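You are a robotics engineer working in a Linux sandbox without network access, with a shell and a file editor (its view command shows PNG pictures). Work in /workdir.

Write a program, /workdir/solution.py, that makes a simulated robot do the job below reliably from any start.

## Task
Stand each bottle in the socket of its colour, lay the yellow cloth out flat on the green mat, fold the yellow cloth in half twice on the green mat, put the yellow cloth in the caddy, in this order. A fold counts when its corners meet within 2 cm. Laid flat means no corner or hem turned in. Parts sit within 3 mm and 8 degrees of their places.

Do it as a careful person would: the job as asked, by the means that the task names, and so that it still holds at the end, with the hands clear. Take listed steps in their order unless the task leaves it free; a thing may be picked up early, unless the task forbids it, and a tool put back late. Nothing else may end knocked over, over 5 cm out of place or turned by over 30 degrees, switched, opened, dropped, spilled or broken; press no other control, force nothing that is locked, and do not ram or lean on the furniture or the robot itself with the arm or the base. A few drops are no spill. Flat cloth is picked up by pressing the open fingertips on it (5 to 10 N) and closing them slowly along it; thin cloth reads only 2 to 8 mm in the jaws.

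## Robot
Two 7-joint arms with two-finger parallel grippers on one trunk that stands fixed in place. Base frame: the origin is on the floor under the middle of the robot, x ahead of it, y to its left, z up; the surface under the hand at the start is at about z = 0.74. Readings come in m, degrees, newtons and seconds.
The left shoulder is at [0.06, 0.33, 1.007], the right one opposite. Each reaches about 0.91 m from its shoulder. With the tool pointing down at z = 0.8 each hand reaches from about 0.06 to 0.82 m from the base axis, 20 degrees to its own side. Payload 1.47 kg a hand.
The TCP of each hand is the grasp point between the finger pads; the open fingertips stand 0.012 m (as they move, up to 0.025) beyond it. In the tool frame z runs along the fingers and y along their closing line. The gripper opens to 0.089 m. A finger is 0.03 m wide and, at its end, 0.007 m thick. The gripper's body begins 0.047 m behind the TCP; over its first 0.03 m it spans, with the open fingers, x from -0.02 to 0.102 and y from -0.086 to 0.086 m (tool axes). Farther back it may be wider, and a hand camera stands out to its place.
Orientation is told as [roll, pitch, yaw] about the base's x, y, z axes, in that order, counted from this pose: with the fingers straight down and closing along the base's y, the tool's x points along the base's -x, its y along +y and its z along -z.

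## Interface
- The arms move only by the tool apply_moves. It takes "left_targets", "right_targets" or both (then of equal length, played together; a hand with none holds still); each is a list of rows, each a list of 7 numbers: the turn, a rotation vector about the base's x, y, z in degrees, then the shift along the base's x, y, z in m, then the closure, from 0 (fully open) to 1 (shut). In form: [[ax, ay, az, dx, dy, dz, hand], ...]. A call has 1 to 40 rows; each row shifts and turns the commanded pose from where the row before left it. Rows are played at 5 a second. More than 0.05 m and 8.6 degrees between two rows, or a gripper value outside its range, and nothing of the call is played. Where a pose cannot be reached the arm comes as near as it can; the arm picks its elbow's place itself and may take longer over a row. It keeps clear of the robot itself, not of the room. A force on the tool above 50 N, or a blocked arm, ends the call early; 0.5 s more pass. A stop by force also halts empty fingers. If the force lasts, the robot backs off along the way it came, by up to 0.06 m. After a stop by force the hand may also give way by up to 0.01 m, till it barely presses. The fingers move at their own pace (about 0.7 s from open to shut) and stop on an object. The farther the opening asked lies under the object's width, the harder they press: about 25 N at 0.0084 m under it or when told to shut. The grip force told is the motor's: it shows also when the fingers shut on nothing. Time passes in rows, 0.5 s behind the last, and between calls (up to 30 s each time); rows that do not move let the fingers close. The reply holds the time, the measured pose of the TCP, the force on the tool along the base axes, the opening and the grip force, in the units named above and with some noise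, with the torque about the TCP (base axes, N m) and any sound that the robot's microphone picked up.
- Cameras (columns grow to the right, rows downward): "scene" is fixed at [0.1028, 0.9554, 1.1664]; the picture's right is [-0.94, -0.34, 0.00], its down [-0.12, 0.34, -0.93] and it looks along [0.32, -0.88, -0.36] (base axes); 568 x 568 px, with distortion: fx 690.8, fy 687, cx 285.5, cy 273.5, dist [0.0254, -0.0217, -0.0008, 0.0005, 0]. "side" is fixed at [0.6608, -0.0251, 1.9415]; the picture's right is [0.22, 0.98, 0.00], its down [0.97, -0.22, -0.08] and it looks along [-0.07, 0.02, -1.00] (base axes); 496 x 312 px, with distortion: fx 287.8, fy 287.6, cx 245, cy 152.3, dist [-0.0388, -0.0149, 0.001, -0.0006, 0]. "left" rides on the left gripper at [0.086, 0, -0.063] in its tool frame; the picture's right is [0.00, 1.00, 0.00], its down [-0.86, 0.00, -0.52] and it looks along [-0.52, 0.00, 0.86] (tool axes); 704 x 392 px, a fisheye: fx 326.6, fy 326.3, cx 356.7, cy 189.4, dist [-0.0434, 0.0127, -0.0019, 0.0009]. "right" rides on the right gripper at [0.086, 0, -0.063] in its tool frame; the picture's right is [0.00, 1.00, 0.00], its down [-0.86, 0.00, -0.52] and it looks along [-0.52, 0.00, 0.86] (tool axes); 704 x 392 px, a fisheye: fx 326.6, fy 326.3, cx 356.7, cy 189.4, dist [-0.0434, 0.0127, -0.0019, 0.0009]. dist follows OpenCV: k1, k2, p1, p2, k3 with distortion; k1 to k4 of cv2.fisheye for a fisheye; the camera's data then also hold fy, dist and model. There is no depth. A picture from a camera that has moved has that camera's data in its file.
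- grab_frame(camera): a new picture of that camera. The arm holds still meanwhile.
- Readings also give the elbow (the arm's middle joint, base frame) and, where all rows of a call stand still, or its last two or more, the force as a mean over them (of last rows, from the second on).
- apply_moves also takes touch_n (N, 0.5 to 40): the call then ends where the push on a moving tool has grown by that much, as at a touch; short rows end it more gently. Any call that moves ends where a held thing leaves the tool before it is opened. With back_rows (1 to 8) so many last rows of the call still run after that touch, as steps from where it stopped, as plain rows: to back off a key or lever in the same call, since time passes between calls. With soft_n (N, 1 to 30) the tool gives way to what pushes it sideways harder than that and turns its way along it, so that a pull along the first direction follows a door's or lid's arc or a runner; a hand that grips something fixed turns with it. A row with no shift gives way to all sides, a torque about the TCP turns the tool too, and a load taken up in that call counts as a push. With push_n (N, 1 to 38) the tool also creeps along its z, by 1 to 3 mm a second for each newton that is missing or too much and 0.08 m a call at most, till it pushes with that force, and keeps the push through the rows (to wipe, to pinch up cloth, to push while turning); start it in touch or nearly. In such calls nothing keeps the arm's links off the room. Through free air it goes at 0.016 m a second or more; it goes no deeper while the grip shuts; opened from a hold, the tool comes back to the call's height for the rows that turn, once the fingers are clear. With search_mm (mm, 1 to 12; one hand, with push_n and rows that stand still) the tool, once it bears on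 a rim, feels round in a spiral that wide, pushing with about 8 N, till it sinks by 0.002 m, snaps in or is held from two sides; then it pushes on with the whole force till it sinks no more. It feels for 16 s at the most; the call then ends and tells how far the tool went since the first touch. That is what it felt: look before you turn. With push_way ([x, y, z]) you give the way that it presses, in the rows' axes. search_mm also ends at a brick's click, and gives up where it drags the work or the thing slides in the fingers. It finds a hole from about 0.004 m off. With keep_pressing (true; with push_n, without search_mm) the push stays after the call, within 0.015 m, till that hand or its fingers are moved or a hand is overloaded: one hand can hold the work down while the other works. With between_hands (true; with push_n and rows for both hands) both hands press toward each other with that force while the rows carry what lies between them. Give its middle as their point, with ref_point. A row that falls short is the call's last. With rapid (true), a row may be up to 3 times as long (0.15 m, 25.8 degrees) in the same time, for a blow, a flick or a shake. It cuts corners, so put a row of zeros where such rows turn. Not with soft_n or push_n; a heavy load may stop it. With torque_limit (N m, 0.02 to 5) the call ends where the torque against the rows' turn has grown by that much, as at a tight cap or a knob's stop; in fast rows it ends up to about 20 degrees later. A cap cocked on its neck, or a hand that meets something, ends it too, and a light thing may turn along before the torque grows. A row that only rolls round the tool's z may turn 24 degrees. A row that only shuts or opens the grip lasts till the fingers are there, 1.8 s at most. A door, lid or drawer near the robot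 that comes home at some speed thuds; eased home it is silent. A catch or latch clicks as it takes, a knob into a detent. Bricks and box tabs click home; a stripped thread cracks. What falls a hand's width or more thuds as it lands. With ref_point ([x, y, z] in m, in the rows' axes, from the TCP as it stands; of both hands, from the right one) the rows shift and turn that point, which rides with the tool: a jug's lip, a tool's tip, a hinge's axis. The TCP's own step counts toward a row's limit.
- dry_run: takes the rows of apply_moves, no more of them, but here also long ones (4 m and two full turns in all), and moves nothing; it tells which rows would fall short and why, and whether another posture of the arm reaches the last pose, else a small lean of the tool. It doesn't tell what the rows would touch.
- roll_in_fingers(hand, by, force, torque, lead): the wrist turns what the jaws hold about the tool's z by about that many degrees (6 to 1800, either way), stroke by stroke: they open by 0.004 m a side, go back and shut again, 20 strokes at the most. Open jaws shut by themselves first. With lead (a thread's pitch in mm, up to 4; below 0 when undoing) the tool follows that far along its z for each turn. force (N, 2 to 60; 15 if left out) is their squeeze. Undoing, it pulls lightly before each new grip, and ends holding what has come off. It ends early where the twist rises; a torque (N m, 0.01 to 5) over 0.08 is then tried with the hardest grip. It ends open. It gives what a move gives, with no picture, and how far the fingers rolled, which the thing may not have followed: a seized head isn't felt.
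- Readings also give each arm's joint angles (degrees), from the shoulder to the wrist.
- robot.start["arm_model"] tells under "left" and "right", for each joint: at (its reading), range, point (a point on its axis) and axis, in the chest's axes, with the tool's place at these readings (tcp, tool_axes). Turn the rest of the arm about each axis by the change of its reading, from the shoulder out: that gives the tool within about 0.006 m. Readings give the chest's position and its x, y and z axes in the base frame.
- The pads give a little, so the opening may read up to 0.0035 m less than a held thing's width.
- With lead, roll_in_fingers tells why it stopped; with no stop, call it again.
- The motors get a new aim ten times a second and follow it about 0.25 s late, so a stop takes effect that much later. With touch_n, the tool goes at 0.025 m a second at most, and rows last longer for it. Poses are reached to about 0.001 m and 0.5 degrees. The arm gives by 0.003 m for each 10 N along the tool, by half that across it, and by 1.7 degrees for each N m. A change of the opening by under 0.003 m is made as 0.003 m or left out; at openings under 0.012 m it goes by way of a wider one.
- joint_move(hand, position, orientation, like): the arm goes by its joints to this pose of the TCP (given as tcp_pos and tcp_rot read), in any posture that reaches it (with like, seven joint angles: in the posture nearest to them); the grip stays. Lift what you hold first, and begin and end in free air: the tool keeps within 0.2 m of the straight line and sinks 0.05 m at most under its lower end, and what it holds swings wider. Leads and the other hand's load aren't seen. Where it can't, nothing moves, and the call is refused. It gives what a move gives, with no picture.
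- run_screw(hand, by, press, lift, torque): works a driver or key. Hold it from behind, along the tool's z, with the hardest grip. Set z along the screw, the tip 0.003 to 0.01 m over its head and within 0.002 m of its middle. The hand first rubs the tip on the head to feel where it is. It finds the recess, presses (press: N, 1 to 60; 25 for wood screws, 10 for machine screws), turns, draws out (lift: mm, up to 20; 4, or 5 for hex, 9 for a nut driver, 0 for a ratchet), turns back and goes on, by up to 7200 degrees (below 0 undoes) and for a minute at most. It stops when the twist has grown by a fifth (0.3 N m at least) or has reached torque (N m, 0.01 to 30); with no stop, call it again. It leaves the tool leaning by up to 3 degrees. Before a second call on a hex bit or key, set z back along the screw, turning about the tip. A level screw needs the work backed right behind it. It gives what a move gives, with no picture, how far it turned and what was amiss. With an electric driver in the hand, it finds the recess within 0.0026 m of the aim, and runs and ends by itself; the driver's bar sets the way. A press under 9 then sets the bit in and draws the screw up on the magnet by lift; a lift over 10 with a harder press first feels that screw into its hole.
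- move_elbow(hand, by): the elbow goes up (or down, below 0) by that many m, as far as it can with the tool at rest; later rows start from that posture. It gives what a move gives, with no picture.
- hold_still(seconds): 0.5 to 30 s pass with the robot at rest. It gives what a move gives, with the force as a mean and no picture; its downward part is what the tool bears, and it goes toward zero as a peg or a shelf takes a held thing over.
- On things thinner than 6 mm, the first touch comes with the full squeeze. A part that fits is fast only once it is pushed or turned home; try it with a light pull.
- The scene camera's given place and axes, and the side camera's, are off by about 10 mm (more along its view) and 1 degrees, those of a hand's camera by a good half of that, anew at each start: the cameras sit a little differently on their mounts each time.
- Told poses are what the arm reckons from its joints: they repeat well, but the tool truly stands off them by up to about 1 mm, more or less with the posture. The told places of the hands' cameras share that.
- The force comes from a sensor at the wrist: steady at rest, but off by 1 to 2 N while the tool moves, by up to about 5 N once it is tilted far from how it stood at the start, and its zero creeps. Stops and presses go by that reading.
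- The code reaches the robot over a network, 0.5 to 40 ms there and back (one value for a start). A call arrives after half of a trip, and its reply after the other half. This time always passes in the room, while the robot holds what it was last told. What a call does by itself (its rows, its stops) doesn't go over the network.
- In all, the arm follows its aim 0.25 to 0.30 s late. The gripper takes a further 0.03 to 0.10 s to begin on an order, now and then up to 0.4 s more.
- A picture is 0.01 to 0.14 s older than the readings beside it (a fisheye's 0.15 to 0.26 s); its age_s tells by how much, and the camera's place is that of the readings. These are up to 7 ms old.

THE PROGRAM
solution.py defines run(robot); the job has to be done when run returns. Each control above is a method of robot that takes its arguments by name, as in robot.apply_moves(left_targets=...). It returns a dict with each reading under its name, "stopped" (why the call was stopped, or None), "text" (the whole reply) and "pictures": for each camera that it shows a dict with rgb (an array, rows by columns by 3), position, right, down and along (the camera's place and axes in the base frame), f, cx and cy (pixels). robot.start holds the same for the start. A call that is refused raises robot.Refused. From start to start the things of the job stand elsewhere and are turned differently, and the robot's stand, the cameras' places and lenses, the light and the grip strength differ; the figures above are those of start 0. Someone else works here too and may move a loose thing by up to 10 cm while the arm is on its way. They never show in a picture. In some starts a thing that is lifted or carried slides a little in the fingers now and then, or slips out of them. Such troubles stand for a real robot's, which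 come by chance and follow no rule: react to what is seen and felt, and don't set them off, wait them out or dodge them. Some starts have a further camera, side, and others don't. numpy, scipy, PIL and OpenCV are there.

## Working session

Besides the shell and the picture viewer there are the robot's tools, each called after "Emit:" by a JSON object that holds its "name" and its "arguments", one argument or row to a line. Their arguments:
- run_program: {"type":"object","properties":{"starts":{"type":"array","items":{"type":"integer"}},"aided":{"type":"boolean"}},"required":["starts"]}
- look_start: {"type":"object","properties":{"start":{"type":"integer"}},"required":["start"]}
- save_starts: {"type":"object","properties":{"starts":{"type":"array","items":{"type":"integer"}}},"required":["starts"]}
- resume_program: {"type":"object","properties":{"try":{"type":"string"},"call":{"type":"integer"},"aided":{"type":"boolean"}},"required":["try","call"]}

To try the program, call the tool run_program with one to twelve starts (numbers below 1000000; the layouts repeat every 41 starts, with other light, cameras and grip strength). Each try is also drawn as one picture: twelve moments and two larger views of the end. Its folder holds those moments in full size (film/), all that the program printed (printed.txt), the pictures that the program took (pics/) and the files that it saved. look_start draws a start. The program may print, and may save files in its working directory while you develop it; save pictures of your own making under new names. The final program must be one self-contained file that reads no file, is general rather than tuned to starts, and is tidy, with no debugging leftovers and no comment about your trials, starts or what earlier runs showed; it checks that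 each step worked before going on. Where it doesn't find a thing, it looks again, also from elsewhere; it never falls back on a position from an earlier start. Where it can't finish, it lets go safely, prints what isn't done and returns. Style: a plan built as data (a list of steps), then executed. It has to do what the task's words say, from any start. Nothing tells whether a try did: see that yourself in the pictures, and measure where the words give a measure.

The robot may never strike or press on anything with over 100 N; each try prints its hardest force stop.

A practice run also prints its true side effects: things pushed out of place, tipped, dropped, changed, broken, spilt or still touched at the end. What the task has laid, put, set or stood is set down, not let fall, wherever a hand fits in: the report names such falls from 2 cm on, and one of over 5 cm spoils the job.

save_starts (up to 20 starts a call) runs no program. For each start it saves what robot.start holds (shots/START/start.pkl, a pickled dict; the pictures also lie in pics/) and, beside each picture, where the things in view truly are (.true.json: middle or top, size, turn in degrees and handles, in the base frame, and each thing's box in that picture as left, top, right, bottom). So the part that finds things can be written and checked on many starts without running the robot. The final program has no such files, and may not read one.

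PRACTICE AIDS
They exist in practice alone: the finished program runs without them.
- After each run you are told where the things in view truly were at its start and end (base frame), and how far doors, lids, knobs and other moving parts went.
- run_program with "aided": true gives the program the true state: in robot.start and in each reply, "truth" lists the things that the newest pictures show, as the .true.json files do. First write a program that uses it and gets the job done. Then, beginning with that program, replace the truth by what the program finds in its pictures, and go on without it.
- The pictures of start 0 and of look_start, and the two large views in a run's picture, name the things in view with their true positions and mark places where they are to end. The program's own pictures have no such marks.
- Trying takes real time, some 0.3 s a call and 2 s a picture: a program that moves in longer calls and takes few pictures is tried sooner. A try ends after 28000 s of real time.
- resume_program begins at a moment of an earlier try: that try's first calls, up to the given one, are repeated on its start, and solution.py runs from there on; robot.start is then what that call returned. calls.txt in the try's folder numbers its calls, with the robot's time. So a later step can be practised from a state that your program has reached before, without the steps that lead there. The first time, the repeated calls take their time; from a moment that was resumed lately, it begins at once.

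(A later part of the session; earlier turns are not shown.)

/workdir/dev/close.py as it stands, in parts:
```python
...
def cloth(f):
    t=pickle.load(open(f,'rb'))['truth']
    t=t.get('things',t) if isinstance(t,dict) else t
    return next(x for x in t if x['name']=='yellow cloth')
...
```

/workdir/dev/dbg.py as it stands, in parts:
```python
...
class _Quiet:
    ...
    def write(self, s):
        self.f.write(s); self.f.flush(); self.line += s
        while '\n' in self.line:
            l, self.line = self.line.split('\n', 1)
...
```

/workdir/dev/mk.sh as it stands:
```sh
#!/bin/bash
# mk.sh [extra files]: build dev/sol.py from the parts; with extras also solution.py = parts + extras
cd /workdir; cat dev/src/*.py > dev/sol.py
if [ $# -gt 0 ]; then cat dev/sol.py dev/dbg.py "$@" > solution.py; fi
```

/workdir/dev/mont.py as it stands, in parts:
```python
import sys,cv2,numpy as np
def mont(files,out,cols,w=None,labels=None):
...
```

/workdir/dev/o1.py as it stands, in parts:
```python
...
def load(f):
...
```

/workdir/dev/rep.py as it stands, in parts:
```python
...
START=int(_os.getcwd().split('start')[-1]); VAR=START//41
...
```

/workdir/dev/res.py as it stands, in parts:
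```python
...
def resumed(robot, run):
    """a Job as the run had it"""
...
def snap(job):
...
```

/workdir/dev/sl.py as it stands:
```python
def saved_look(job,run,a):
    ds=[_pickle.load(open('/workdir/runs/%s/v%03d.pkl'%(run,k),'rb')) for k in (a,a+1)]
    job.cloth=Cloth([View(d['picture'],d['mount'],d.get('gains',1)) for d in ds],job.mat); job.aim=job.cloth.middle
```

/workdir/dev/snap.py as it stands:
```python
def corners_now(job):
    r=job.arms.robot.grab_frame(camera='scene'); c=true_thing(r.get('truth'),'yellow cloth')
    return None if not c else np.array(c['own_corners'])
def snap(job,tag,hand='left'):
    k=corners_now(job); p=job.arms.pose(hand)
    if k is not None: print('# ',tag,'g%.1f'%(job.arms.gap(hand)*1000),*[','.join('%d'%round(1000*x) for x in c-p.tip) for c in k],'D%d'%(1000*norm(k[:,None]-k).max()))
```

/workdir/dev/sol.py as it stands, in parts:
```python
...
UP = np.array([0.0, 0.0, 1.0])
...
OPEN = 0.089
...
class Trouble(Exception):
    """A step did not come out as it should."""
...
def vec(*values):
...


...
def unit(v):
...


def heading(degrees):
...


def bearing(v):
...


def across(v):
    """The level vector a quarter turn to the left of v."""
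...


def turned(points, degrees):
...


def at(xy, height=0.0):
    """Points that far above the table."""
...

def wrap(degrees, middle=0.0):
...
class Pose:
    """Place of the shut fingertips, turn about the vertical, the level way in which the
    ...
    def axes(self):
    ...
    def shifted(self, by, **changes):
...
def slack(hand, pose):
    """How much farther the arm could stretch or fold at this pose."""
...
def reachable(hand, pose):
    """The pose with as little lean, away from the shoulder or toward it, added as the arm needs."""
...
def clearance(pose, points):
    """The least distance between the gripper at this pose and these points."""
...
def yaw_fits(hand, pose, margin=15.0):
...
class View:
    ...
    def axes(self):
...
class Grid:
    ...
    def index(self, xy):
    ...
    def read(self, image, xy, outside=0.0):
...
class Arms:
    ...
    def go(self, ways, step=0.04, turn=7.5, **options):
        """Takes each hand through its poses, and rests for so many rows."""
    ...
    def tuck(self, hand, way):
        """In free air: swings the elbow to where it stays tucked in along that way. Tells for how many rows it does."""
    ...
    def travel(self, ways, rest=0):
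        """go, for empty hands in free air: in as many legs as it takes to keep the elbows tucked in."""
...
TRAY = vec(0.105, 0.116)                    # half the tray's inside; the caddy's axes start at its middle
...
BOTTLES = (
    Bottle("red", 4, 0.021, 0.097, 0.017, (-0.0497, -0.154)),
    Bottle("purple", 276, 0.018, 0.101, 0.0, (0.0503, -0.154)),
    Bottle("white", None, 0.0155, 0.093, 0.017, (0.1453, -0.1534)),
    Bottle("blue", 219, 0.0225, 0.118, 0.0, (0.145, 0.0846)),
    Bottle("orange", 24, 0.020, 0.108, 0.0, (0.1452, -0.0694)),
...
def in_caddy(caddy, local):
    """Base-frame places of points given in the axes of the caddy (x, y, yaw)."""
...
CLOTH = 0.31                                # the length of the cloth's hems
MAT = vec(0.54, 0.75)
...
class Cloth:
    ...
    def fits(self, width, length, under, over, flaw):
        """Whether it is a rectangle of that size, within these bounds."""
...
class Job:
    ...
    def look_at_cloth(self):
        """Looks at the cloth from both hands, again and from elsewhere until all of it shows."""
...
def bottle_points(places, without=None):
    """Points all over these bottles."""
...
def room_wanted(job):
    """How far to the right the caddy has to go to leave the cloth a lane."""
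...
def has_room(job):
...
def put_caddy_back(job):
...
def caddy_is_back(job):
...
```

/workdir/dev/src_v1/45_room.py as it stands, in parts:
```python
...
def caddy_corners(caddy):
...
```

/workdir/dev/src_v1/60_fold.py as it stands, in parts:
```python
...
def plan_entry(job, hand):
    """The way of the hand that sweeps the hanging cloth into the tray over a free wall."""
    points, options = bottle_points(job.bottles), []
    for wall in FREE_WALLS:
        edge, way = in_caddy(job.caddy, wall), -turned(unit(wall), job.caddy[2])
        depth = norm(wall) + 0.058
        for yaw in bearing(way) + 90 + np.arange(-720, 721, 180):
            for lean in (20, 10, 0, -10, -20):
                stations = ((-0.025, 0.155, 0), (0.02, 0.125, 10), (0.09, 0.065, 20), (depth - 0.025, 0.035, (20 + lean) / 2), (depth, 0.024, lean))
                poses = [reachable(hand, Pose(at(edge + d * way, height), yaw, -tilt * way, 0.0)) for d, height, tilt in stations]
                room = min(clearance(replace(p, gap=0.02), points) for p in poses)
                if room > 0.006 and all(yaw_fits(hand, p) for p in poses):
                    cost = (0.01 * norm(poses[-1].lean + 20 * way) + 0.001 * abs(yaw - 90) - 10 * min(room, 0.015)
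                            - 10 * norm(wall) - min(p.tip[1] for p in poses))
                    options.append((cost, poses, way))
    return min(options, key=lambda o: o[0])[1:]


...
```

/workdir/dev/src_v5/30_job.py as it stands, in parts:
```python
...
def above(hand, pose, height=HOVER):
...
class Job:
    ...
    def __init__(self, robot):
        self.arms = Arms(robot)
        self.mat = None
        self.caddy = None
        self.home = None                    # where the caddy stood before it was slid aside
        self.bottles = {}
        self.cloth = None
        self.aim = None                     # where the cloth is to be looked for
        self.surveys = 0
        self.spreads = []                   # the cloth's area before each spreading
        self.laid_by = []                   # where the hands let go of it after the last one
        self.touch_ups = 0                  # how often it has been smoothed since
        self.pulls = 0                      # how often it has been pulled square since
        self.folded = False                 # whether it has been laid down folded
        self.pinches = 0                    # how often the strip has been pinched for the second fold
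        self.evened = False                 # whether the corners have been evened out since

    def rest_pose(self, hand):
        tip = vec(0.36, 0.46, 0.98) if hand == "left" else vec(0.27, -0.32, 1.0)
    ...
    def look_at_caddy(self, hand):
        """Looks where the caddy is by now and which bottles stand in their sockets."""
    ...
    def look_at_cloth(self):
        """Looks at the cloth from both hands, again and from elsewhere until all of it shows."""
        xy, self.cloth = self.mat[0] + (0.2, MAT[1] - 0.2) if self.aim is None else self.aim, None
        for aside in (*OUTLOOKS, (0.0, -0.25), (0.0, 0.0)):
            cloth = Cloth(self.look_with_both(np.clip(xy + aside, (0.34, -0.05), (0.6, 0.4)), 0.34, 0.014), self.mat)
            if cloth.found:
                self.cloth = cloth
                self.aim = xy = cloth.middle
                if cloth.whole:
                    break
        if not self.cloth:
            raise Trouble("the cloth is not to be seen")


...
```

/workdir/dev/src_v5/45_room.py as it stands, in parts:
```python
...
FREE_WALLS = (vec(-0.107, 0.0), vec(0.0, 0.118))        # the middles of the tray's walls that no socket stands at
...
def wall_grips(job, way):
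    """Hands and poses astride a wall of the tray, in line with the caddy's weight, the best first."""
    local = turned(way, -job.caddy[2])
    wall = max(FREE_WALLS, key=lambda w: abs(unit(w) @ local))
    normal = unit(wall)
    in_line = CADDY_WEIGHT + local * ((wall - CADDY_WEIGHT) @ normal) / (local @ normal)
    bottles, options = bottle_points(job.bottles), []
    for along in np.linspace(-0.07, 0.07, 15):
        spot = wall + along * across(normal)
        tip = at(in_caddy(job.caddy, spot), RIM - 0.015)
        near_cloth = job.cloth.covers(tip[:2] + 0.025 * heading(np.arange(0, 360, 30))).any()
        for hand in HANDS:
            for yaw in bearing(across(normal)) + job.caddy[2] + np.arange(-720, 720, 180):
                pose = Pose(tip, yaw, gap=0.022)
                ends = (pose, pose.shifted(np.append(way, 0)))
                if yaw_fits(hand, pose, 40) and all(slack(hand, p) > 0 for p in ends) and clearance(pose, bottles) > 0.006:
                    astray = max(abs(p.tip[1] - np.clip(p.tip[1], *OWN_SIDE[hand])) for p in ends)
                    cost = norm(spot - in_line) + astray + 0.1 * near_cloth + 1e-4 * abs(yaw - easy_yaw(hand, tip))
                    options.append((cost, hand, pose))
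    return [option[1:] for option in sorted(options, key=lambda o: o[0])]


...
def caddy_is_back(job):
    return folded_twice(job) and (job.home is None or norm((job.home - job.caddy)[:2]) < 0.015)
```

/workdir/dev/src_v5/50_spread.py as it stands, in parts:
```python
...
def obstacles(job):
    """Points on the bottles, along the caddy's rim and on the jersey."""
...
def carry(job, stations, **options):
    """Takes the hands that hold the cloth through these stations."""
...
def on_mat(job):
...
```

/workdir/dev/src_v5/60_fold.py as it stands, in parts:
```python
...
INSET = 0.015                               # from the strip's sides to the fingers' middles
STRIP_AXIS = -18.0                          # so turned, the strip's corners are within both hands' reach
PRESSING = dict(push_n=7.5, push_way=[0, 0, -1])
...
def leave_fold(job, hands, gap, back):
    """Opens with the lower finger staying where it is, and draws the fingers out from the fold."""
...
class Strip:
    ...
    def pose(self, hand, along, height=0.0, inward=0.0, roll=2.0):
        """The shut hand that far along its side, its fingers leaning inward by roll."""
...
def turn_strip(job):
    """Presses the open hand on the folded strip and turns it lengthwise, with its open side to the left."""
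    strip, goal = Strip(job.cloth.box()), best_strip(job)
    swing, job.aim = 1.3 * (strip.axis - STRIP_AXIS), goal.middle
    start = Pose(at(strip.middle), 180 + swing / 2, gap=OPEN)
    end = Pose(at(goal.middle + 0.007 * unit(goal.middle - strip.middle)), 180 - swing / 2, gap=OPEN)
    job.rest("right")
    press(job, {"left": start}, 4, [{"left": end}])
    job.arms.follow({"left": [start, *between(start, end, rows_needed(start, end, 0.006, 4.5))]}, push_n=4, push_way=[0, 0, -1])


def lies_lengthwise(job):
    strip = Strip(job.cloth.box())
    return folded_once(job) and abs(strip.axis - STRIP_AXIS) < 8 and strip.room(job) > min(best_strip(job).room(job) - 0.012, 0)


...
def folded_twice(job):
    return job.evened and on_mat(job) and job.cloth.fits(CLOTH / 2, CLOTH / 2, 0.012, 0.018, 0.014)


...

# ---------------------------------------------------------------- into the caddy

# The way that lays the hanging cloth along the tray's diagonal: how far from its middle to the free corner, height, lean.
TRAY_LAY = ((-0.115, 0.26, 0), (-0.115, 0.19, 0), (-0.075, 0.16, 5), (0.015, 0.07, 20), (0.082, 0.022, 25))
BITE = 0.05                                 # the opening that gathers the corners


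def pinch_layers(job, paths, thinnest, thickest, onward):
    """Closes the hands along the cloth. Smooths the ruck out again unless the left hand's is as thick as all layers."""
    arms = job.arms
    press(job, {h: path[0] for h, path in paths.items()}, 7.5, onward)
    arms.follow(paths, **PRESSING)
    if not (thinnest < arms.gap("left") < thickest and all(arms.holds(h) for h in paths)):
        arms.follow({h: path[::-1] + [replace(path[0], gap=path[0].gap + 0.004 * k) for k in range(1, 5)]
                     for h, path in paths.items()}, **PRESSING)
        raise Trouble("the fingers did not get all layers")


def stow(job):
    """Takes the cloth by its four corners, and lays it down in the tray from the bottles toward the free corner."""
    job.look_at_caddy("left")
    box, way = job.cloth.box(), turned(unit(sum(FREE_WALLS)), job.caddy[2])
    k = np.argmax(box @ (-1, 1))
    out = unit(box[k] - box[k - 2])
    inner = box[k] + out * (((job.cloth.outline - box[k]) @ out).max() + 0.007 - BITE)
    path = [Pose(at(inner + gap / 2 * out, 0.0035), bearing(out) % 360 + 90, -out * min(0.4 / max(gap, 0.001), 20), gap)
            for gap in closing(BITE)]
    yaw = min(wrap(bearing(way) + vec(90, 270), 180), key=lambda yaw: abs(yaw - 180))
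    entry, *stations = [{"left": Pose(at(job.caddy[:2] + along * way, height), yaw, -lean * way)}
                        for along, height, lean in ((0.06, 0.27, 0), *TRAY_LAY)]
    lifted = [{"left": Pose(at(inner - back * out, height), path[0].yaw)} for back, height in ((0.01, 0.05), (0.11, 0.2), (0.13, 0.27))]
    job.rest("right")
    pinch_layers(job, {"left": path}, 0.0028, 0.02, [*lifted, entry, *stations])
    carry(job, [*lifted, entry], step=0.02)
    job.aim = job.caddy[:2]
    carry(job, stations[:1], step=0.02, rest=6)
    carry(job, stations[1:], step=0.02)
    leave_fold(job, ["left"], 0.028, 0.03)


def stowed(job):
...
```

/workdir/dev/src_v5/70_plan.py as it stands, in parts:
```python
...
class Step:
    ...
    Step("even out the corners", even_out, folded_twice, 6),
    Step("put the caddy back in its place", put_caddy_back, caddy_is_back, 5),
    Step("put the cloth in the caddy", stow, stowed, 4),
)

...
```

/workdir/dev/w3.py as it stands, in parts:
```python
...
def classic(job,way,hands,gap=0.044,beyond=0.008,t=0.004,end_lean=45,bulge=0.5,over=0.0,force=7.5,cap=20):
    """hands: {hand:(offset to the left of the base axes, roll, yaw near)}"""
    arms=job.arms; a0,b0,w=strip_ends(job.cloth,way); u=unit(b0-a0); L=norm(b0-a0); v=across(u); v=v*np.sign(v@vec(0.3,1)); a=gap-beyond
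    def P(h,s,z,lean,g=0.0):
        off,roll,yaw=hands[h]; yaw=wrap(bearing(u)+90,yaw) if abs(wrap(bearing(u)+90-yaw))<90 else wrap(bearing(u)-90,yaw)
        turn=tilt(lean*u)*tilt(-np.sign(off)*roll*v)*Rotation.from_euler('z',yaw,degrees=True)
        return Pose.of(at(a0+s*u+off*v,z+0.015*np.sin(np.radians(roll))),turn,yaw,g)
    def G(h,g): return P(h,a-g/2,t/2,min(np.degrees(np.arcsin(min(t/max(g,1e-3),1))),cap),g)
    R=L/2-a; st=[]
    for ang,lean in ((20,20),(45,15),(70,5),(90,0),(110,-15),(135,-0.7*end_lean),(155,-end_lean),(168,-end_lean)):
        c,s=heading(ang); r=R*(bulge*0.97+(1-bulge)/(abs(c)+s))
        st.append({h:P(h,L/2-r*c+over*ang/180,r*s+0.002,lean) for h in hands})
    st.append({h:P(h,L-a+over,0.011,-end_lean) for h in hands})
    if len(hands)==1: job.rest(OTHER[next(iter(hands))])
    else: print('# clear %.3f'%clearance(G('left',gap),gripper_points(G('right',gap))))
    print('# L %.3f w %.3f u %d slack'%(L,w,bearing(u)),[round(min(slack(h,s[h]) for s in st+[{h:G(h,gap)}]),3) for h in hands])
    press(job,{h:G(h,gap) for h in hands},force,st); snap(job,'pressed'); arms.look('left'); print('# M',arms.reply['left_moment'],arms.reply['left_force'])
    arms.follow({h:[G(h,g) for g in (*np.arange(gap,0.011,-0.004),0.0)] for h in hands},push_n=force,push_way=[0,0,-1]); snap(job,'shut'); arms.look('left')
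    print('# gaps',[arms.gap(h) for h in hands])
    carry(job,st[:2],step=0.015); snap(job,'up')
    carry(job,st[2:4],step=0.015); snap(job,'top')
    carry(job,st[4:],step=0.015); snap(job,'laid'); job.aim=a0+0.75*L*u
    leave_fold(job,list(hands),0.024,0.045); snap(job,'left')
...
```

```bash
cd /workdir; ls shots | wc -l; cat dev/o1.py | head -20; cat > dev/lay.py <<'EOF'
import json,glob,numpy as np
exec(open('/workdir/dev/sol.py').read())
def layout(s):
    T={}
    for f in sorted(glob.glob('/workdir/shots/%d/pics/*.true.json'%s)):
        d=json.load(open(f)); d=d.get('things',d) if isinstance(d,dict) else d
        for t in d: T.setdefault(t['name'],t)
    return T
if __name__=='__main__':
    print(layout(0)['caddy'],layout(0)['green mat'])
EOF
python3 dev/lay.py
```

```text
50
import sys,pickle,glob,types,time; exec(open('/workdir/dev/sol.py').read())
from mont import mont
def load(f):
    d=pickle.load(open(f,'rb')); v=View(d['picture'],d['mount'],d.get('gains',1)); v.d=d; return v
ims=[]
for r in sorted(glob.glob('/workdir/runs/064_*')):
    fs=sorted(glob.glob(r+'/v*.pkl'))
    if len(fs)<30: continue
    job=types.SimpleNamespace(); job.mat=find_mat([load(f) for f in fs[:2]])
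    vs=[load(f) for f in fs[-2:]]
    if vs[0].d['hand']!='left' or vs[1].d['hand']!='right': continue
    job.cloth=Cloth(vs,job.mat); T={t['name']:t for v in vs for t in v.d['truth']}
    N={'blue':'bike wash bottle','green':'wet lube bottle','orange':'chain cleaner bottle','white':'dry lube bottle','purple':'frame polish bottle','red':'tyre sealant bottle'}
    job.bottles={b:np.array(T[N[b.name]]['centre'][:2]) for b in BOTTLES if N[b.name] in T}
    t=time.time(); s=best_strip(job); j=job.cloth.jersey
    print(r[-3:],job.mat[0][0].round(3),job.mat[1][1].round(3),'axis',round(s.axis),(s.middle-(job.mat[0][0],job.mat[1][1])).round(3),'room %.3f'%s.room(job),len(j),(j[:,0].min()-job.mat[0][0]).round(3) if len(j) else '', '%.1fs'%(time.time()-t))
    g=Grid((0.15,-0.15),(0.85,0.6),0.002); im=sample(vs[0].rgb,vs[0].project(at(g.xy))).clip(0,255).astype(np.uint8)[...,::-1].copy()
    for p in j: cv2.circle(im,tuple(int(x) for x in g.index(p)[::-1]),1,(255,255,0),-1)
    cv2.polylines(im,[np.int32(g.index(s.box)[:,::-1])],True,(255,0,0),1); ims.append(im[::-1,::-1].copy())
mont(ims,'/workdir/dev/m1.png',4)
{'name': 'caddy', 'top': [0.451, 0.058, 0.744], 'size': [0.232, 0.21], 'yaw': -85.0} {'name': 'green mat', 'top': [0.61, 0.125, 0.74], 'size': [0.75, 0.54], 'yaw': -90.0}
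```

```bash
cd /workdir; cat >> dev/lay.py <<'EOF'
def scene(s):
    import types
    T=layout(s); job=types.SimpleNamespace(); m=np.array(T['green mat']['top'][:2]); job.mat=(m-MAT/2,m+MAT/2)
    c=np.array(T['caddy']['top'][:2]); d=np.array(T['care caddy'].get('centre',T['care caddy'].get('middle'))[:2])-c
    job.caddy=vec(*c,(bearing(d)+45)%360); job.home=job.caddy.copy()
    if not has_room(job): job.caddy[1]-=room_wanted(job)
    job.bottles={b:in_caddy(job.caddy,b.socket) for b in BOTTLES}
    return job
if __name__=='__main__':
    for s in range(41):
        try: j=scene(s)
        except Exception as e: print(s,'?',e); continue
        print(s,'n%.2f l%.2f'%(j.mat[0][0],j.mat[1][1]),j.caddy.round(2),'slid %.2f'%(j.home[1]-j.caddy[1]),end=' | ' if s%2==0 else '\n')
EOF
python3 dev/lay.py | tail -n +2
```

```text
0 n0.34 l0.50 [ 0.45 -0.05  5.79] slid 0.11 | 1 n0.29 l0.50 [ 0.42 -0.04  0.83] slid 0.00
2 n0.29 l0.50 [ 0.42 -0.04  0.83] slid 0.00 | 3 n0.24 l0.50 [ 0.38 -0.04  0.83] slid 0.00
4 n0.29 l0.50 [ 0.42 -0.04  0.83] slid 0.00 | 5 n0.29 l0.50 [ 0.4  -0.04  4.14] slid 0.09
6 n0.29 l0.50 [ 0.42 -0.04  0.83] slid 0.00 | 7 n0.29 l0.50 [ 0.42 -0.04  0.83] slid 0.00
8 n0.34 l0.50 [ 6.4000e-01 -1.0000e-01  1.8083e+02] slid 0.11 | 9 n0.29 l0.50 [ 0.42 -0.04  0.83] slid 0.00
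10 n0.29 l0.50 [ 4.6000e-01 -3.0000e-02  3.5751e+02] slid 0.10 | 11 n0.29 l0.40 [ 4.1000e-01 -1.4000e-01  3.5257e+02] slid 0.13
12 n0.29 l0.50 [ 0.41 -0.1  94.14] slid 0.07 | 13 n0.29 l0.50 [ 0.42 -0.04  0.83] slid 0.00
14 n0.29 l0.50 [ 0.42 -0.04  0.83] slid 0.00 | 15 n0.29 l0.50 [ 0.42 -0.04  0.83] slid 0.00
16 n0.29 l0.50 [ 0.42 -0.04  0.83] slid 0.00 | 17 n0.29 l0.50 [ 4.6000e-01 -1.2000e-01  1.8249e+02] slid 0.00
18 n0.29 l0.50 [ 0.4  -0.04 10.01] slid 0.13 | 19 n0.24 l0.40 [ 0.38 -0.14  0.83] slid 0.00
20 n0.34 l0.50 [ 6.2000e-01 -3.0000e-02  2.7414e+02] slid 0.13 | 21 n0.29 l0.50 [ 0.42 -0.04  0.83] slid 0.00
22 n0.24 l0.50 [ 4.9000e-01 -2.0000e-02  2.7249e+02] slid 0.10 | 23 n0.29 l0.50 [ 4.8000e-01 -1.1000e-01  1.7586e+02] slid 0.11
24 n0.34 l0.50 [ 0.48 -0.04  0.83] slid 0.00 | 25 n0.29 l0.50 [ 0.42 -0.04  0.83] slid 0.00
26 n0.34 l0.50 [ 0.48 -0.04  0.83] slid 0.00 | 27 n0.29 l0.50 [ 4.6000e-01 -1.1000e-01  1.8249e+02] slid 0.10
28 n0.34 l0.50 [ 0.48 -0.04  0.83] slid 0.00 | 29 n0.29 l0.50 [ 0.42 -0.04  0.83] slid 0.00
30 n0.24 l0.50 [ 0.38 -0.04  0.83] slid 0.00 | 31 n0.29 l0.45 [ 0.42 -0.09  0.83] slid 0.00
32 n0.24 l0.45 [ 0.39 -0.1   5.04] slid 0.12 | 33 n0.29 l0.50 [ 5.2000e-01 -3.0000e-02  2.7579e+02] slid 0.13
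34 n0.34 l0.40 [ 0.48 -0.14  0.83] slid 0.00 | 35 n0.29 l0.50 [ 0.42 -0.04  0.83] slid 0.00
36 n0.29 l0.50 [ 4.6000e-01 -1.0000e-01  1.7917e+02] slid 0.03 | 37 n0.29 l0.50 [ 0.42 -0.04  0.83] slid 0.00
38 n0.34 l0.50 [ 0.48 -0.04  0.83] slid 0.00 | 39 n0.34 l0.50 [ 6.4000e-01 -5.0000e-02  2.6163e+02] slid 0.11
40 n0.29 l0.50 [ 0.42 -0.04  0.83] slid 0.00 | 
```

```bash
cd /workdir/dev; python3 - <<'EOF'
import re
s=open('src/60_fold.py').read()
i=s.index('# ---------------------------------------------------------------- into the caddy')
s=s[:i]+'''# ---------------------------------------------------------------- into the caddy

SCOOPS = (0.011, 0.017, 0.022)              # how far the lower finger goes under the last fold, try by try
SCOOP_GAP = 0.04
# The way that lays the hanging cloth down in the tray: the share of the way from its middle to a free wall, height, lean back.
TRAY_LAY = ((-0.9, 0.29, 0), (-0.9, 0.165, 0), (-0.42, 0.125, 10), (0.23, 0.07, 25), (0.56, 0.04, 30), (0.73, 0.02, 30))


def scooping(job, depth):
    """The leaning hand's poses before the last fold, with the lower finger under it, and nearly shut on it."""
    box = job.cloth.box()
    middles = (box + np.roll(box, 1, axis=0)) / 2
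    k = np.argmin(middles @ heading(STRIP_AXIS))
    way = unit(across(box[k] - box[k - 1]))
    for lean in (45, 40, 35, 30):
        rising = vec(*np.cos(np.radians(lean)) * way, np.sin(np.radians(lean)))
        poses = [Pose(at(middles[k] + inside * way, height) + gap / 2 * rising, bearing(way) + 90, lean * way, gap)
                 for inside, height, gap in ((-0.012, 0.0, SCOOP_GAP), (depth, 0.0005, SCOOP_GAP), (depth + 0.002, 0.002, 0.012))]
        if all(slack("left", pose) > 0.002 and clearance(pose, obstacles(job)) > 0.004 for pose in poses):
            return poses
    raise Trouble("the hand can't get at the fold")


def tray_way(job):
    """The left hand's poses that lay the cloth toward a free wall of the tray, leaning back as far as the arm reaches."""
    options = []
    for wall in FREE_WALLS:
        way = -turned(unit(wall), job.caddy[2])
        for share in (1.0, 0.5, 0.0):
            poses = [Pose(at(in_caddy(job.caddy, along * wall), height), wrap(bearing(way) + 90, 180), share * lean * way)
                     for along, height, lean in TRAY_LAY]
            options.append((min(min(slack("left", pose) for pose in poses), 0) + 0.01 * share + 0.005 * way[0], poses))
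    return max(options, key=lambda option: option[0])[1]


def stow(job):
    """Scoops the cloth up by the middle of its last fold, and lays it down in the tray."""
    arms, depth = job.arms, SCOOPS[job.scoops % len(SCOOPS)]
    job.scoops += 1
    job.look_at_caddy("left")
    (before, under, shut), laying = scooping(job, depth), tray_way(job)
    way = unit(shut.lean)
    lifting = [Pose(at(shut.tip[:2] + ahead * way, height), shut.yaw, lean * way)
               for ahead, height, lean in ((0.04, 0.06, 20), (0.10, 0.15, 5), (0.11, 0.19, 0), (0.11, 0.29, 0))]
    arms.travel({"left": above("left", before)})
    arms.tuck("left", [before, under, *(reachable("left", pose) for pose in lifting + laying)])
    arms.go({"left": [before.shifted(0.03 * UP), before.shifted(0.01 * UP)]})
    arms.go({"left": before}, step=0.003, touch_n=2)
    raised = (arms.pose("left").tip[2] - before.tip[2]) * UP
    arms.go({"left": [under.shifted(raised), shut.shifted(raised)]}, step=0.005)
    arms.go({"left": replace(shut, gap=0.0).shifted(raised - 0.004 * shut.axes[:, 1] * np.sign(shut.axes[2, 1]))}, rest=3)
    if arms.gap("left") < 0.003:
        leave_fold(job, ["left"], 0.03, 0.03)
        raise Trouble("the fingers did not get all layers")
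    job.aim = job.caddy[:2]
    carry(job, [{"left": pose} for pose in lifting + laying[:2]], step=0.02, rest=4)
    carry(job, [{"left": pose} for pose in laying[2:]], step=0.015)
    leave_fold(job, ["left"], 0.026, 0.0)


def stowed(job):
    inside = abs(turned(job.cloth.outline - job.caddy[:2], -job.caddy[2])) < TRAY + 0.004
    return inside.all() and job.cloth.fits(CLOTH / 2, CLOTH / 2, 0.016, 0.022, 0.02)
'''
s=s.replace('''    swing, job.aim = 1.3 * (strip.axis - STRIP_AXIS), goal.middle
    start = Pose(at(strip.middle), 180 + swing / 2, gap=OPEN)
    end = Pose(at(goal.middle + 0.007 * unit(goal.middle - strip.middle)), 180 - swing / 2, gap=OPEN)
''','''    swing, job.aim = 1.03 * (strip.axis - STRIP_AXIS), goal.middle
    start = Pose(at(strip.middle, -0.012), 180 + swing / 2, gap=OPEN)
    end = Pose(at(goal.middle, -0.012), 180 - swing / 2, gap=OPEN)
''')
s=s.replace('''abs(strip.axis - STRIP_AXIS) < 8 and''','''-23 < strip.axis < -10 and''').replace("STRIP_AXIS = -18.0 ","STRIP_AXIS = -17.0 ")
s=s.replace("job.cloth.jersey","job.jersey")
s=s.replace('''    return job.evened and on_mat(job) and job.cloth.fits(CLOTH / 2, CLOTH / 2, 0.012, 0.018, 0.014)''',
'''    beside_caddy = job.cloth.middle[1] > caddy_corners(job.caddy)[:, 1].max()
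    return job.evened and on_mat(job) and beside_caddy and job.cloth.fits(CLOTH / 2, CLOTH / 2, 0.012, 0.018, 0.014)''')
open('src/60_fold.py','w').write(s)
s=open('src/50_spread.py').read(); s=s.replace("job.cloth.jersey","job.jersey"); open('src/50_spread.py','w').write(s)
s=open('src/30_job.py').read()
s=s.replace('''        self.aim = None ''','''        self.jersey = np.zeros((0, 2))      # spots of the red jersey that lies on the mat too
        self.aim = None ''')
s=s.replace('''evened out since
''','''evened out since
        self.scoops = 0                     # how often the folded cloth has been scooped up
''')
s=s.replace('''            if cloth.found:
                self.cloth = cloth
''','''            if len(cloth.jersey) > max(40, 0.7 * len(self.jersey)):
                self.jersey = cloth.jersey
            if cloth.found:
                self.cloth = cloth
''')
open('src/30_job.py','w').write(s)
s=open('src/45_room.py').read()
s=s.replace("return folded_twice(job) and (job.home","return stowed(job) and (job.home").replace("RIM - 0.015)","RIM - 0.012)").replace("gap=0.022)","gap=0.02)")
open('src/45_room.py','w').write(s)
s=open('src/70_plan.py').read()
s=s.replace('''    Step("put the caddy back in its place", put_caddy_back, caddy_is_back, 5),
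    Step("put the cloth in the caddy", stow, stowed, 4),
''','''    Step("put the cloth in the caddy", stow, stowed, 6),
    Step("put the caddy back in its place", put_caddy_back, caddy_is_back, 5),
''')
open('src/70_plan.py','w').write(s)
EOF
echo 'PLAN=tuple(replace(s,tries=n) for s,n in zip(PLAN,(12,3,10,4,2,5,3,2,2,2)))' > lim.py
./mk.sh; cat > o8.py <<'EOF'
exec(open('/workdir/dev/lay.py').read().split("if __name__")[0]); exec('def scene'+open('/workdir/dev/lay.py').read().split('def scene')[1].split("if __name__")[0])
seen=set()
for s in range(41):
    j=scene(s); key=tuple(j.caddy.round(2))
    if key in seen: continue
    seen.add(key); P=tray_way(j); R=[reachable('left',replace(p,gap=0.01)) for p in P]
    print(s,j.caddy.round(2).tolist(),'yaw%d'%P[0].yaw,'lean',R[-1].lean.round().tolist(),'first',R[0].lean.round().tolist(),'clear %.3f'%min(clearance(p,bottle_points(j.bottles)) for p in R),all(yaw_fits('left',p) for p in R))
EOF
python3 o8.py
```

```text
0 [0.45, -0.05, 5.79] yaw95 lean [30.0, 3.0] first [0.0, 0.0] clear 0.045 True
1 [0.42, -0.04, 0.83] yaw90 lean [30.0, 0.0] first [0.0, 0.0] clear 0.045 True
3 [0.38, -0.04, 0.83] yaw90 lean [30.0, 0.0] first [0.0, 0.0] clear 0.045 True
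5 [0.4, -0.04, 4.14] yaw94 lean [30.0, 2.0] first [0.0, 0.0] clear 0.045 True
8 [0.64, -0.1, 180.83] yaw180 lean [12.0, -11.0] first [5.0, -3.0] clear 0.043 True
10 [0.46, -0.03, 357.51] yaw87 lean [30.0, -1.0] first [0.0, -0.0] clear 0.046 True
11 [0.41, -0.14, 352.57] yaw82 lean [30.0, -4.0] first [3.0, -4.0] clear 0.046 True
12 [0.41, -0.1, 94.14] yaw94 lean [30.0, 2.0] first [0.0, 0.0] clear 0.065 True
17 [0.46, -0.12, 182.49] yaw182 lean [0.0, 0.0] first [0.0, 0.0] clear 0.065 True
18 [0.4, -0.04, 10.01] yaw100 lean [30.0, 5.0] first [0.0, 0.0] clear 0.045 True
19 [0.38, -0.14, 0.83] yaw90 lean [30.0, 0.0] first [0.0, 0.0] clear 0.045 True
20 [0.62, -0.03, 274.14] yaw274 lean [5.0, -3.0] first [0.0, -0.0] clear 0.065 True
22 [0.49, -0.02, 272.49] yaw2 lean [1.0, -30.0] first [0.0, -0.0] clear 0.045 True
23 [0.48, -0.11, 175.86] yaw175 lean [0.0, 0.0] first [0.0, 0.0] clear 0.065 True
24 [0.48, -0.04, 0.83] yaw90 lean [30.0, 0.0] first [0.0, 0.0] clear 0.045 True
27 [0.46, -0.11, 182.49] yaw272 lean [-15.0, -1.0] first [0.0, -0.0] clear 0.037 True
31 [0.42, -0.09, 0.83] yaw90 lean [30.0, 0.0] first [0.0, 0.0] clear 0.045 True
32 [0.39, -0.1, 5.04] yaw95 lean [30.0, 3.0] first [0.0, 0.0] clear 0.045 True
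33 [0.52, -0.03, 275.79] yaw275 lean [-15.0, -2.0] first [0.0, -0.0] clear 0.065 True
34 [0.48, -0.14, 0.83] yaw90 lean [30.0, 0.0] first [8.0, -7.0] clear 0.045 True
36 [0.46, -0.1, 179.17] yaw179 lean [1.0, 14.0] first [0.0, 0.0] clear 0.065 True
39 [0.64, -0.05, 261.63] yaw261 lean [11.0, -7.0] first [0.0, 0.0] clear 0.065 True
```

```bash
cd /workdir/dev; cat > z4.py <<'EOF'
_carry=carry
def carry(job,st,**o):
    _carry(job,st,**o); snap(job,'carried')
def go(robot):
    run={138:'126_start138',133:'126_start133',143:'126_start143'}[START]
    job=resumed(robot,run); LAST[0]='even_out'
    if not has_room(job): job.caddy=job.caddy-vec(0,room_wanted(job),0)
    job.bottles={b:in_caddy(job.caddy,b.socket) for b in BOTTLES}
    saved_look(job,run,{138:46,133:48,143:54}[START]); snap(job,'first')
    stow(job); LAST[0]='stow'; job.look_at_cloth(); print('# stowed',stowed(job),caddy_is_back(job))
    if not caddy_is_back(job): put_caddy_back(job); job.look_at_cloth(); print('# stowed',stowed(job),caddy_is_back(job))
def run(robot):
    try: go(robot)
    except Trouble as e: print('# TROUBLE',e, open('log.txt').read().split('\n')[-2][-150:])
EOF
./mk.sh dev/rep.py dev/res.py dev/snap.py dev/sl.py dev/z4.py
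```

```text
(no output)
```

Emit:
{"name": "resume_program", "arguments": {
  "try": "126_start138",
  "call": 325,
  "aided": true
}}

```text
start 138: the program ran to its end; ended at 654 s after 23 calls; force stops 0; side effects: none; picture: runs/131_start138/film.png
truly, at the start (base frame, m): bike wash bottle middle [0.368, -0.117, 0.803], turned -110.0 degrees; wet lube bottle middle [0.36, -0.039, 0.799], turned -97.0 degrees; chain cleaner bottle middle [0.37, 0.035, 0.798], turned -84.0 degrees; dry lube bottle middle [0.472, 0.037, 0.799], turned -70.0 degrees; frame polish bottle middle [0.465, -0.035, 0.794], turned -70.0 degrees; tyre sealant bottle middle [0.474, -0.115, 0.801], turned -70.0 degrees; yellow cloth middle [0.482, 0.352, 0.758], its own corners [[0.503, 0.206, 0.741], [0.501, 0.352, 0.741], [0.369, 0.461, 0.741], [0.581, 0.38, 0.741]], 30% lying open; green mat top [0.56, 0.125, 0.74], turned -90.0 degrees; caddy top [0.425, -0.041, 0.744], turned -90.0 degrees; care caddy middle [0.46, -0.075, 0.755], turned -90.0 degrees; folded red jersey middle [0.455, -0.375, 0.771], turned -89.0 degrees; folded red jersey middle [0.465, -0.371, 0.75], turned -91.0 degrees
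truly, at the end (base frame, m): bike wash bottle middle [0.57, 0.043, 0.803], turned -105.0 degrees; wet lube bottle middle [0.57, -0.034, 0.799], turned -97.0 degrees; chain cleaner bottle middle [0.569, -0.111, 0.798], turned -88.0 degrees; dry lube bottle middle [0.57, -0.196, 0.799], turned -71.0 degrees; frame polish bottle middle [0.475, -0.195, 0.794], turned -70.0 degrees; tyre sealant bottle middle [0.375, -0.194, 0.801], turned -70.0 degrees; yellow cloth middle [0.414, -0.034, 0.749], its own corners [[0.489, 0.04, 0.757], [0.474, 0.024, 0.745], [0.496, 0.034, 0.75], [0.497, 0.032, 0.753]], 26% lying open; green mat top [0.56, 0.125, 0.74], turned -90.0 degrees; caddy top [0.425, -0.041, 0.744], turned -90.0 degrees; folded red jersey middle [0.455, -0.375, 0.771], turned -89.0 degrees; care caddy middle [0.46, -0.075, 0.755], turned -90.0 degrees; folded red jersey middle [0.465, -0.371, 0.75], turned -91.0 degrees
#  first g14.8 118,-114,-310 111,-118,-319 111,-120,-315 119,-127,-311 D14
#  carried g4.4 32,68,-134 -22,69,-145 9,67,-152 10,64,-151 D55
#  carried g4.4 141,79,-3 127,63,-15 148,73,-10 149,71,-7 D24
# look 4 stow A0.28 box 153 162 168 169 f9 s8 |0.26 z 17 5 10 13 D26 -2,7 -12,-13 6,4 8,2 t653
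# stowed True True
```

Emit:
{"name": "resume_program", "arguments": {
  "try": "126_start133",
  "call": 306,
  "aided": true
}}

```text
start 133: the program ran to its end; ended at 653 s after 39 calls; force stops 0; side effects: none; picture: runs/132_start133/film.png
truly, at the start (base frame, m): bike wash bottle middle [0.399, -0.006, 0.803], turned -112.0 degrees; wet lube bottle middle [0.395, 0.072, 0.799], turned -100.0 degrees; chain cleaner bottle middle [0.408, 0.145, 0.798], turned -87.0 degrees; dry lube bottle middle [0.51, 0.142, 0.799], turned -73.0 degrees; frame polish bottle middle [0.5, 0.071, 0.794], turned -73.0 degrees; tyre sealant bottle middle [0.505, -0.009, 0.801], turned -73.0 degrees; yellow cloth middle [0.495, 0.326, 0.759], its own corners [[0.518, 0.193, 0.741], [0.522, 0.33, 0.741], [0.385, 0.42, 0.741], [0.606, 0.359, 0.741]], 32% lying open; green mat top [0.56, 0.125, 0.74], turned -90.0 degrees; caddy top [0.46, 0.067, 0.744], turned -93.0 degrees; care caddy middle [0.493, 0.031, 0.755], turned -93.0 degrees; folded red jersey middle [0.455, -0.375, 0.771], turned -89.0 degrees; folded red jersey middle [0.465, -0.37, 0.75], turned -91.0 degrees
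truly, at the end (base frame, m): bike wash bottle middle [0.606, 0.138, 0.803], turned -112.0 degrees; wet lube bottle middle [0.602, 0.062, 0.799], turned -100.0 degrees; chain cleaner bottle middle [0.598, -0.015, 0.798], turned -87.0 degrees; dry lube bottle middle [0.594, -0.1, 0.799], turned -84.0 degrees; frame polish bottle middle [0.499, -0.096, 0.794], turned -73.0 degrees; tyre sealant bottle middle [0.399, -0.09, 0.801], turned -73.0 degrees; yellow cloth middle [0.447, 0.068, 0.749], its own corners [[0.524, 0.146, 0.745], [0.529, 0.134, 0.745], [0.524, 0.141, 0.747], [0.491, 0.106, 0.745]], 26% lying open; green mat top [0.56, 0.125, 0.74], turned -90.0 degrees; caddy top [0.457, 0.061, 0.744], turned -93.0 degrees; folded red jersey middle [0.455, -0.375, 0.771], turned -89.0 degrees; care caddy middle [0.49, 0.026, 0.755], turned -93.0 degrees; folded red jersey middle [0.465, -0.37, 0.75], turned -91.0 degrees
#  first g12.9 111,-131,-319 116,-130,-318 119,-124,-316 108,-129,-320 D12
#  carried g4.6 4,68,-145 19,52,-151 23,71,-139 -34,42,-145 D64
#  carried g4.6 142,82,-15 148,70,-15 142,77,-12 111,42,-15 D50
# look 4 stow A0.28 box 157 160 161 170 f8 s9 |0.26 z 5 5 7 5 D51 2,15 11,6 3,11 -16,-32 t630
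# stowed True False
# look 8 stow A0.29 box 161 162 164 169 f11 s6 |0.26 z 5 5 7 5 D52 2,16 11,6 4,11 -17,-33 t653
# stowed True True
```

Emit:
{"name": "resume_program", "arguments": {
  "try": "126_start143",
  "call": 356,
  "aided": true
}}

```text
start 143: the program ran to its end; ended at 783 s after 38 calls; force stops 0; side effects: none; picture: runs/133_start143/film.png
truly, at the start (base frame, m): bike wash bottle middle [0.538, 0.152, 0.803], turned 164.0 degrees; wet lube bottle middle [0.615, 0.165, 0.799], turned 177.0 degrees; chain cleaner bottle middle [0.69, 0.16, 0.798], turned -170.0 degrees; dry lube bottle middle [0.699, 0.059, 0.799], turned -156.0 degrees; frame polish bottle middle [0.626, 0.061, 0.794], turned -156.0 degrees; tyre sealant bottle middle [0.547, 0.047, 0.801], turned -156.0 degrees; yellow cloth middle [0.544, 0.33, 0.76], its own corners [[0.581, 0.218, 0.741], [0.575, 0.329, 0.741], [0.422, 0.417, 0.741], [0.648, 0.344, 0.741]], 31% lying open; green mat top [0.61, 0.125, 0.74], turned -90.0 degrees; caddy top [0.618, 0.1, 0.744], turned -176.0 degrees; folded red jersey middle [0.505, -0.374, 0.771], turned -89.0 degrees; folded red jersey middle [0.515, -0.37, 0.75], turned -91.0 degrees; new bearing middle [0.638, 0.613, 0.762], turned -90.0 degrees; care caddy middle [0.586, 0.063, 0.755], turned -176.0 degrees; red steerer sleeve middle [0.64, 0.83, 0.765], turned -90.0 degrees
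truly, at the end (base frame, m): bike wash bottle middle [0.708, -0.047, 0.803], turned 157.0 degrees; wet lube bottle middle [0.633, -0.052, 0.799], turned 176.0 degrees; chain cleaner bottle middle [0.554, -0.057, 0.798], turned -171.0 degrees; dry lube bottle middle [0.47, -0.061, 0.799], turned -156.0 degrees; frame polish bottle middle [0.465, 0.033, 0.794], turned -157.0 degrees; tyre sealant bottle middle [0.459, 0.133, 0.801], turned -157.0 degrees; yellow cloth middle [0.618, 0.103, 0.763], its own corners [[0.547, 0.139, 0.748], [0.597, 0.028, 0.747], [0.583, 0.012, 0.755], [0.51, 0.161, 0.745]], 21% lying open; green mat top [0.61, 0.125, 0.74], turned -90.0 degrees; caddy top [0.616, 0.092, 0.744], turned -177.0 degrees; care caddy middle [0.584, 0.055, 0.755], turned -177.0 degrees; folded red jersey middle [0.505, -0.374, 0.771], turned -89.0 degrees; folded red jersey middle [0.515, -0.37, 0.75], turned -91.0 degrees; red junior jersey middle [0.823, 0.35, 0.772], its own corners (two of the hem, then the upper outer ends) [[0.744, 0.345, 0.741], [0.816, 0.354, 0.741], [0.872, 0.251, 0.741], [0.768, 0.427, 0.741]], the middle of its top edge [0.907, 0.327, 0.745], 21% lying open
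#  first g12.1 155,-141,-311 150,-135,-313 153,-133,-312 148,-143,-311 D11
#  carried g2.5 35,53,-152 48,-37,-146 0,-69,-137 -21,59,-157 D131
#  carried g2.5 -155,39,-10 -106,-70,-10 -117,-83,-6 -191,63,-15 D163
# look 4 stow A0.21 box 98 155 193 230 f44 s135 |0.21 z 8 7 15 5 D168 -29,47 54,-43 46,-62 -71,58 t757
# stowed False False
# look 8 stow A0.22 box 72 163 219 235 f39 s133 |0.21 z 8 7 15 5 D166 -28,48 54,-43 45,-62 -70,57 t783
# stowed False False
```

```bash
cd /workdir/dev; cat > scn2.py <<'EOF'
import glob,cv2,sys,json,numpy as np
from mont import mont
# scn2.py cols run[:slice] : scene pictures cut round the cloth
ims=[]
for r in sys.argv[2:]:
    r,_,sl=r.partition(':'); fs=[f for f in sorted(glob.glob('/workdir/runs/%s*/pics/*.png'%r),key=lambda f:int(f.split('/')[-1].split('_')[0])) if 'scene' in f]
    if sl: fs=eval('fs[%s]'%sl)
    for f in fs:
        im=cv2.imread(f); h=cv2.cvtColor(im,cv2.COLOR_BGR2HSV); m=(abs(h[...,0].astype(int)-23)<5)&(h[...,1]>150)
        n,l,st,c=cv2.connectedComponentsWithStats(np.uint8(m)); 
        x,y=(c[1+np.argmax(st[1:,4])] if n>1 else (284,284)); x=int(np.clip(x,110,458)); y=int(np.clip(y,110,458))
        ims.append(cv2.resize(im[y-110:y+110,x-110:x+110],(300,300),interpolation=cv2.INTER_CUBIC))
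mont([np.uint8(255*(i/255.)**0.8) for i in ims],'m1.png',int(sys.argv[1]))
EOF
python3 scn2.py 4 131_:1: 132_:1: 133_:1: 130_:2:6 | head; grep -E "g[0-9]" ../runs/133_start143/log.txt | sed -n '4,12p' | cut -c1-110
```

```text
   . n12 t718.6 r2 l[0.5652, 0.0009, 0.9402] y220 l[17.0, 14.0] F[0.1, -0.2, 0.7] g88.7 b[0.2  1.28] p[0.2  1.
   . n22 t725.8 r4 l[0.5712, 0.285, 0.8846] y62 l[40.0, -21.0] F[0.6, -0.3, 0.5] g38.7 b[0.47 1.28] p[0.47 1.2
   . n4 t727.2 r1 l[0.5722, 0.2841, 0.7639] y62 l[40.0, -21.0] F[0.3, -0.4, 0.8] g38.7 b[0.56 1.19] p[0.55 1.1
   . n4 t728.8 r1 l[0.571, 0.2849, 0.7572] y62 l[40.0, -21.0] F[0.2, -0.4, 1.5] g38.7 b[0.56 1.18] p[0.56 1.18
   . n8 t731.0 r6 l[0.5861, 0.2776, 0.7497] y62 l[40.0, -21.0] F[0.3, -0.5, 0.9] g14.3 b[0.56 1.17] p[0.56 1.1
   . n4 t732.3 r5 l[0.5832, 0.2783, 0.7488] y62 l[40.0, -21.0] F[2.5, -1.0, 4.9] g12.7 b[0.56 1.17] p[0.56 1.1
   . n59 t745.9 r50 l[0.5103, -0.0317, 0.9023] y273 l[-0.0, 0.0] F[0.3, -0.1, 0.4] g2.5 b[0.21 1.28] p[0.21 1.
#  carried g2.5 35,53,-152 48,-37,-146 0,-69,-137 -21,59,-157 D131
   . n18 t750.1 r17 l[0.7037, -0.0203, 0.76] y274 l[6.0, -3.0] F[-0.1, -0.1, 0.8] g2.5 b[0.16 1.13] p[0.16 1.1
```

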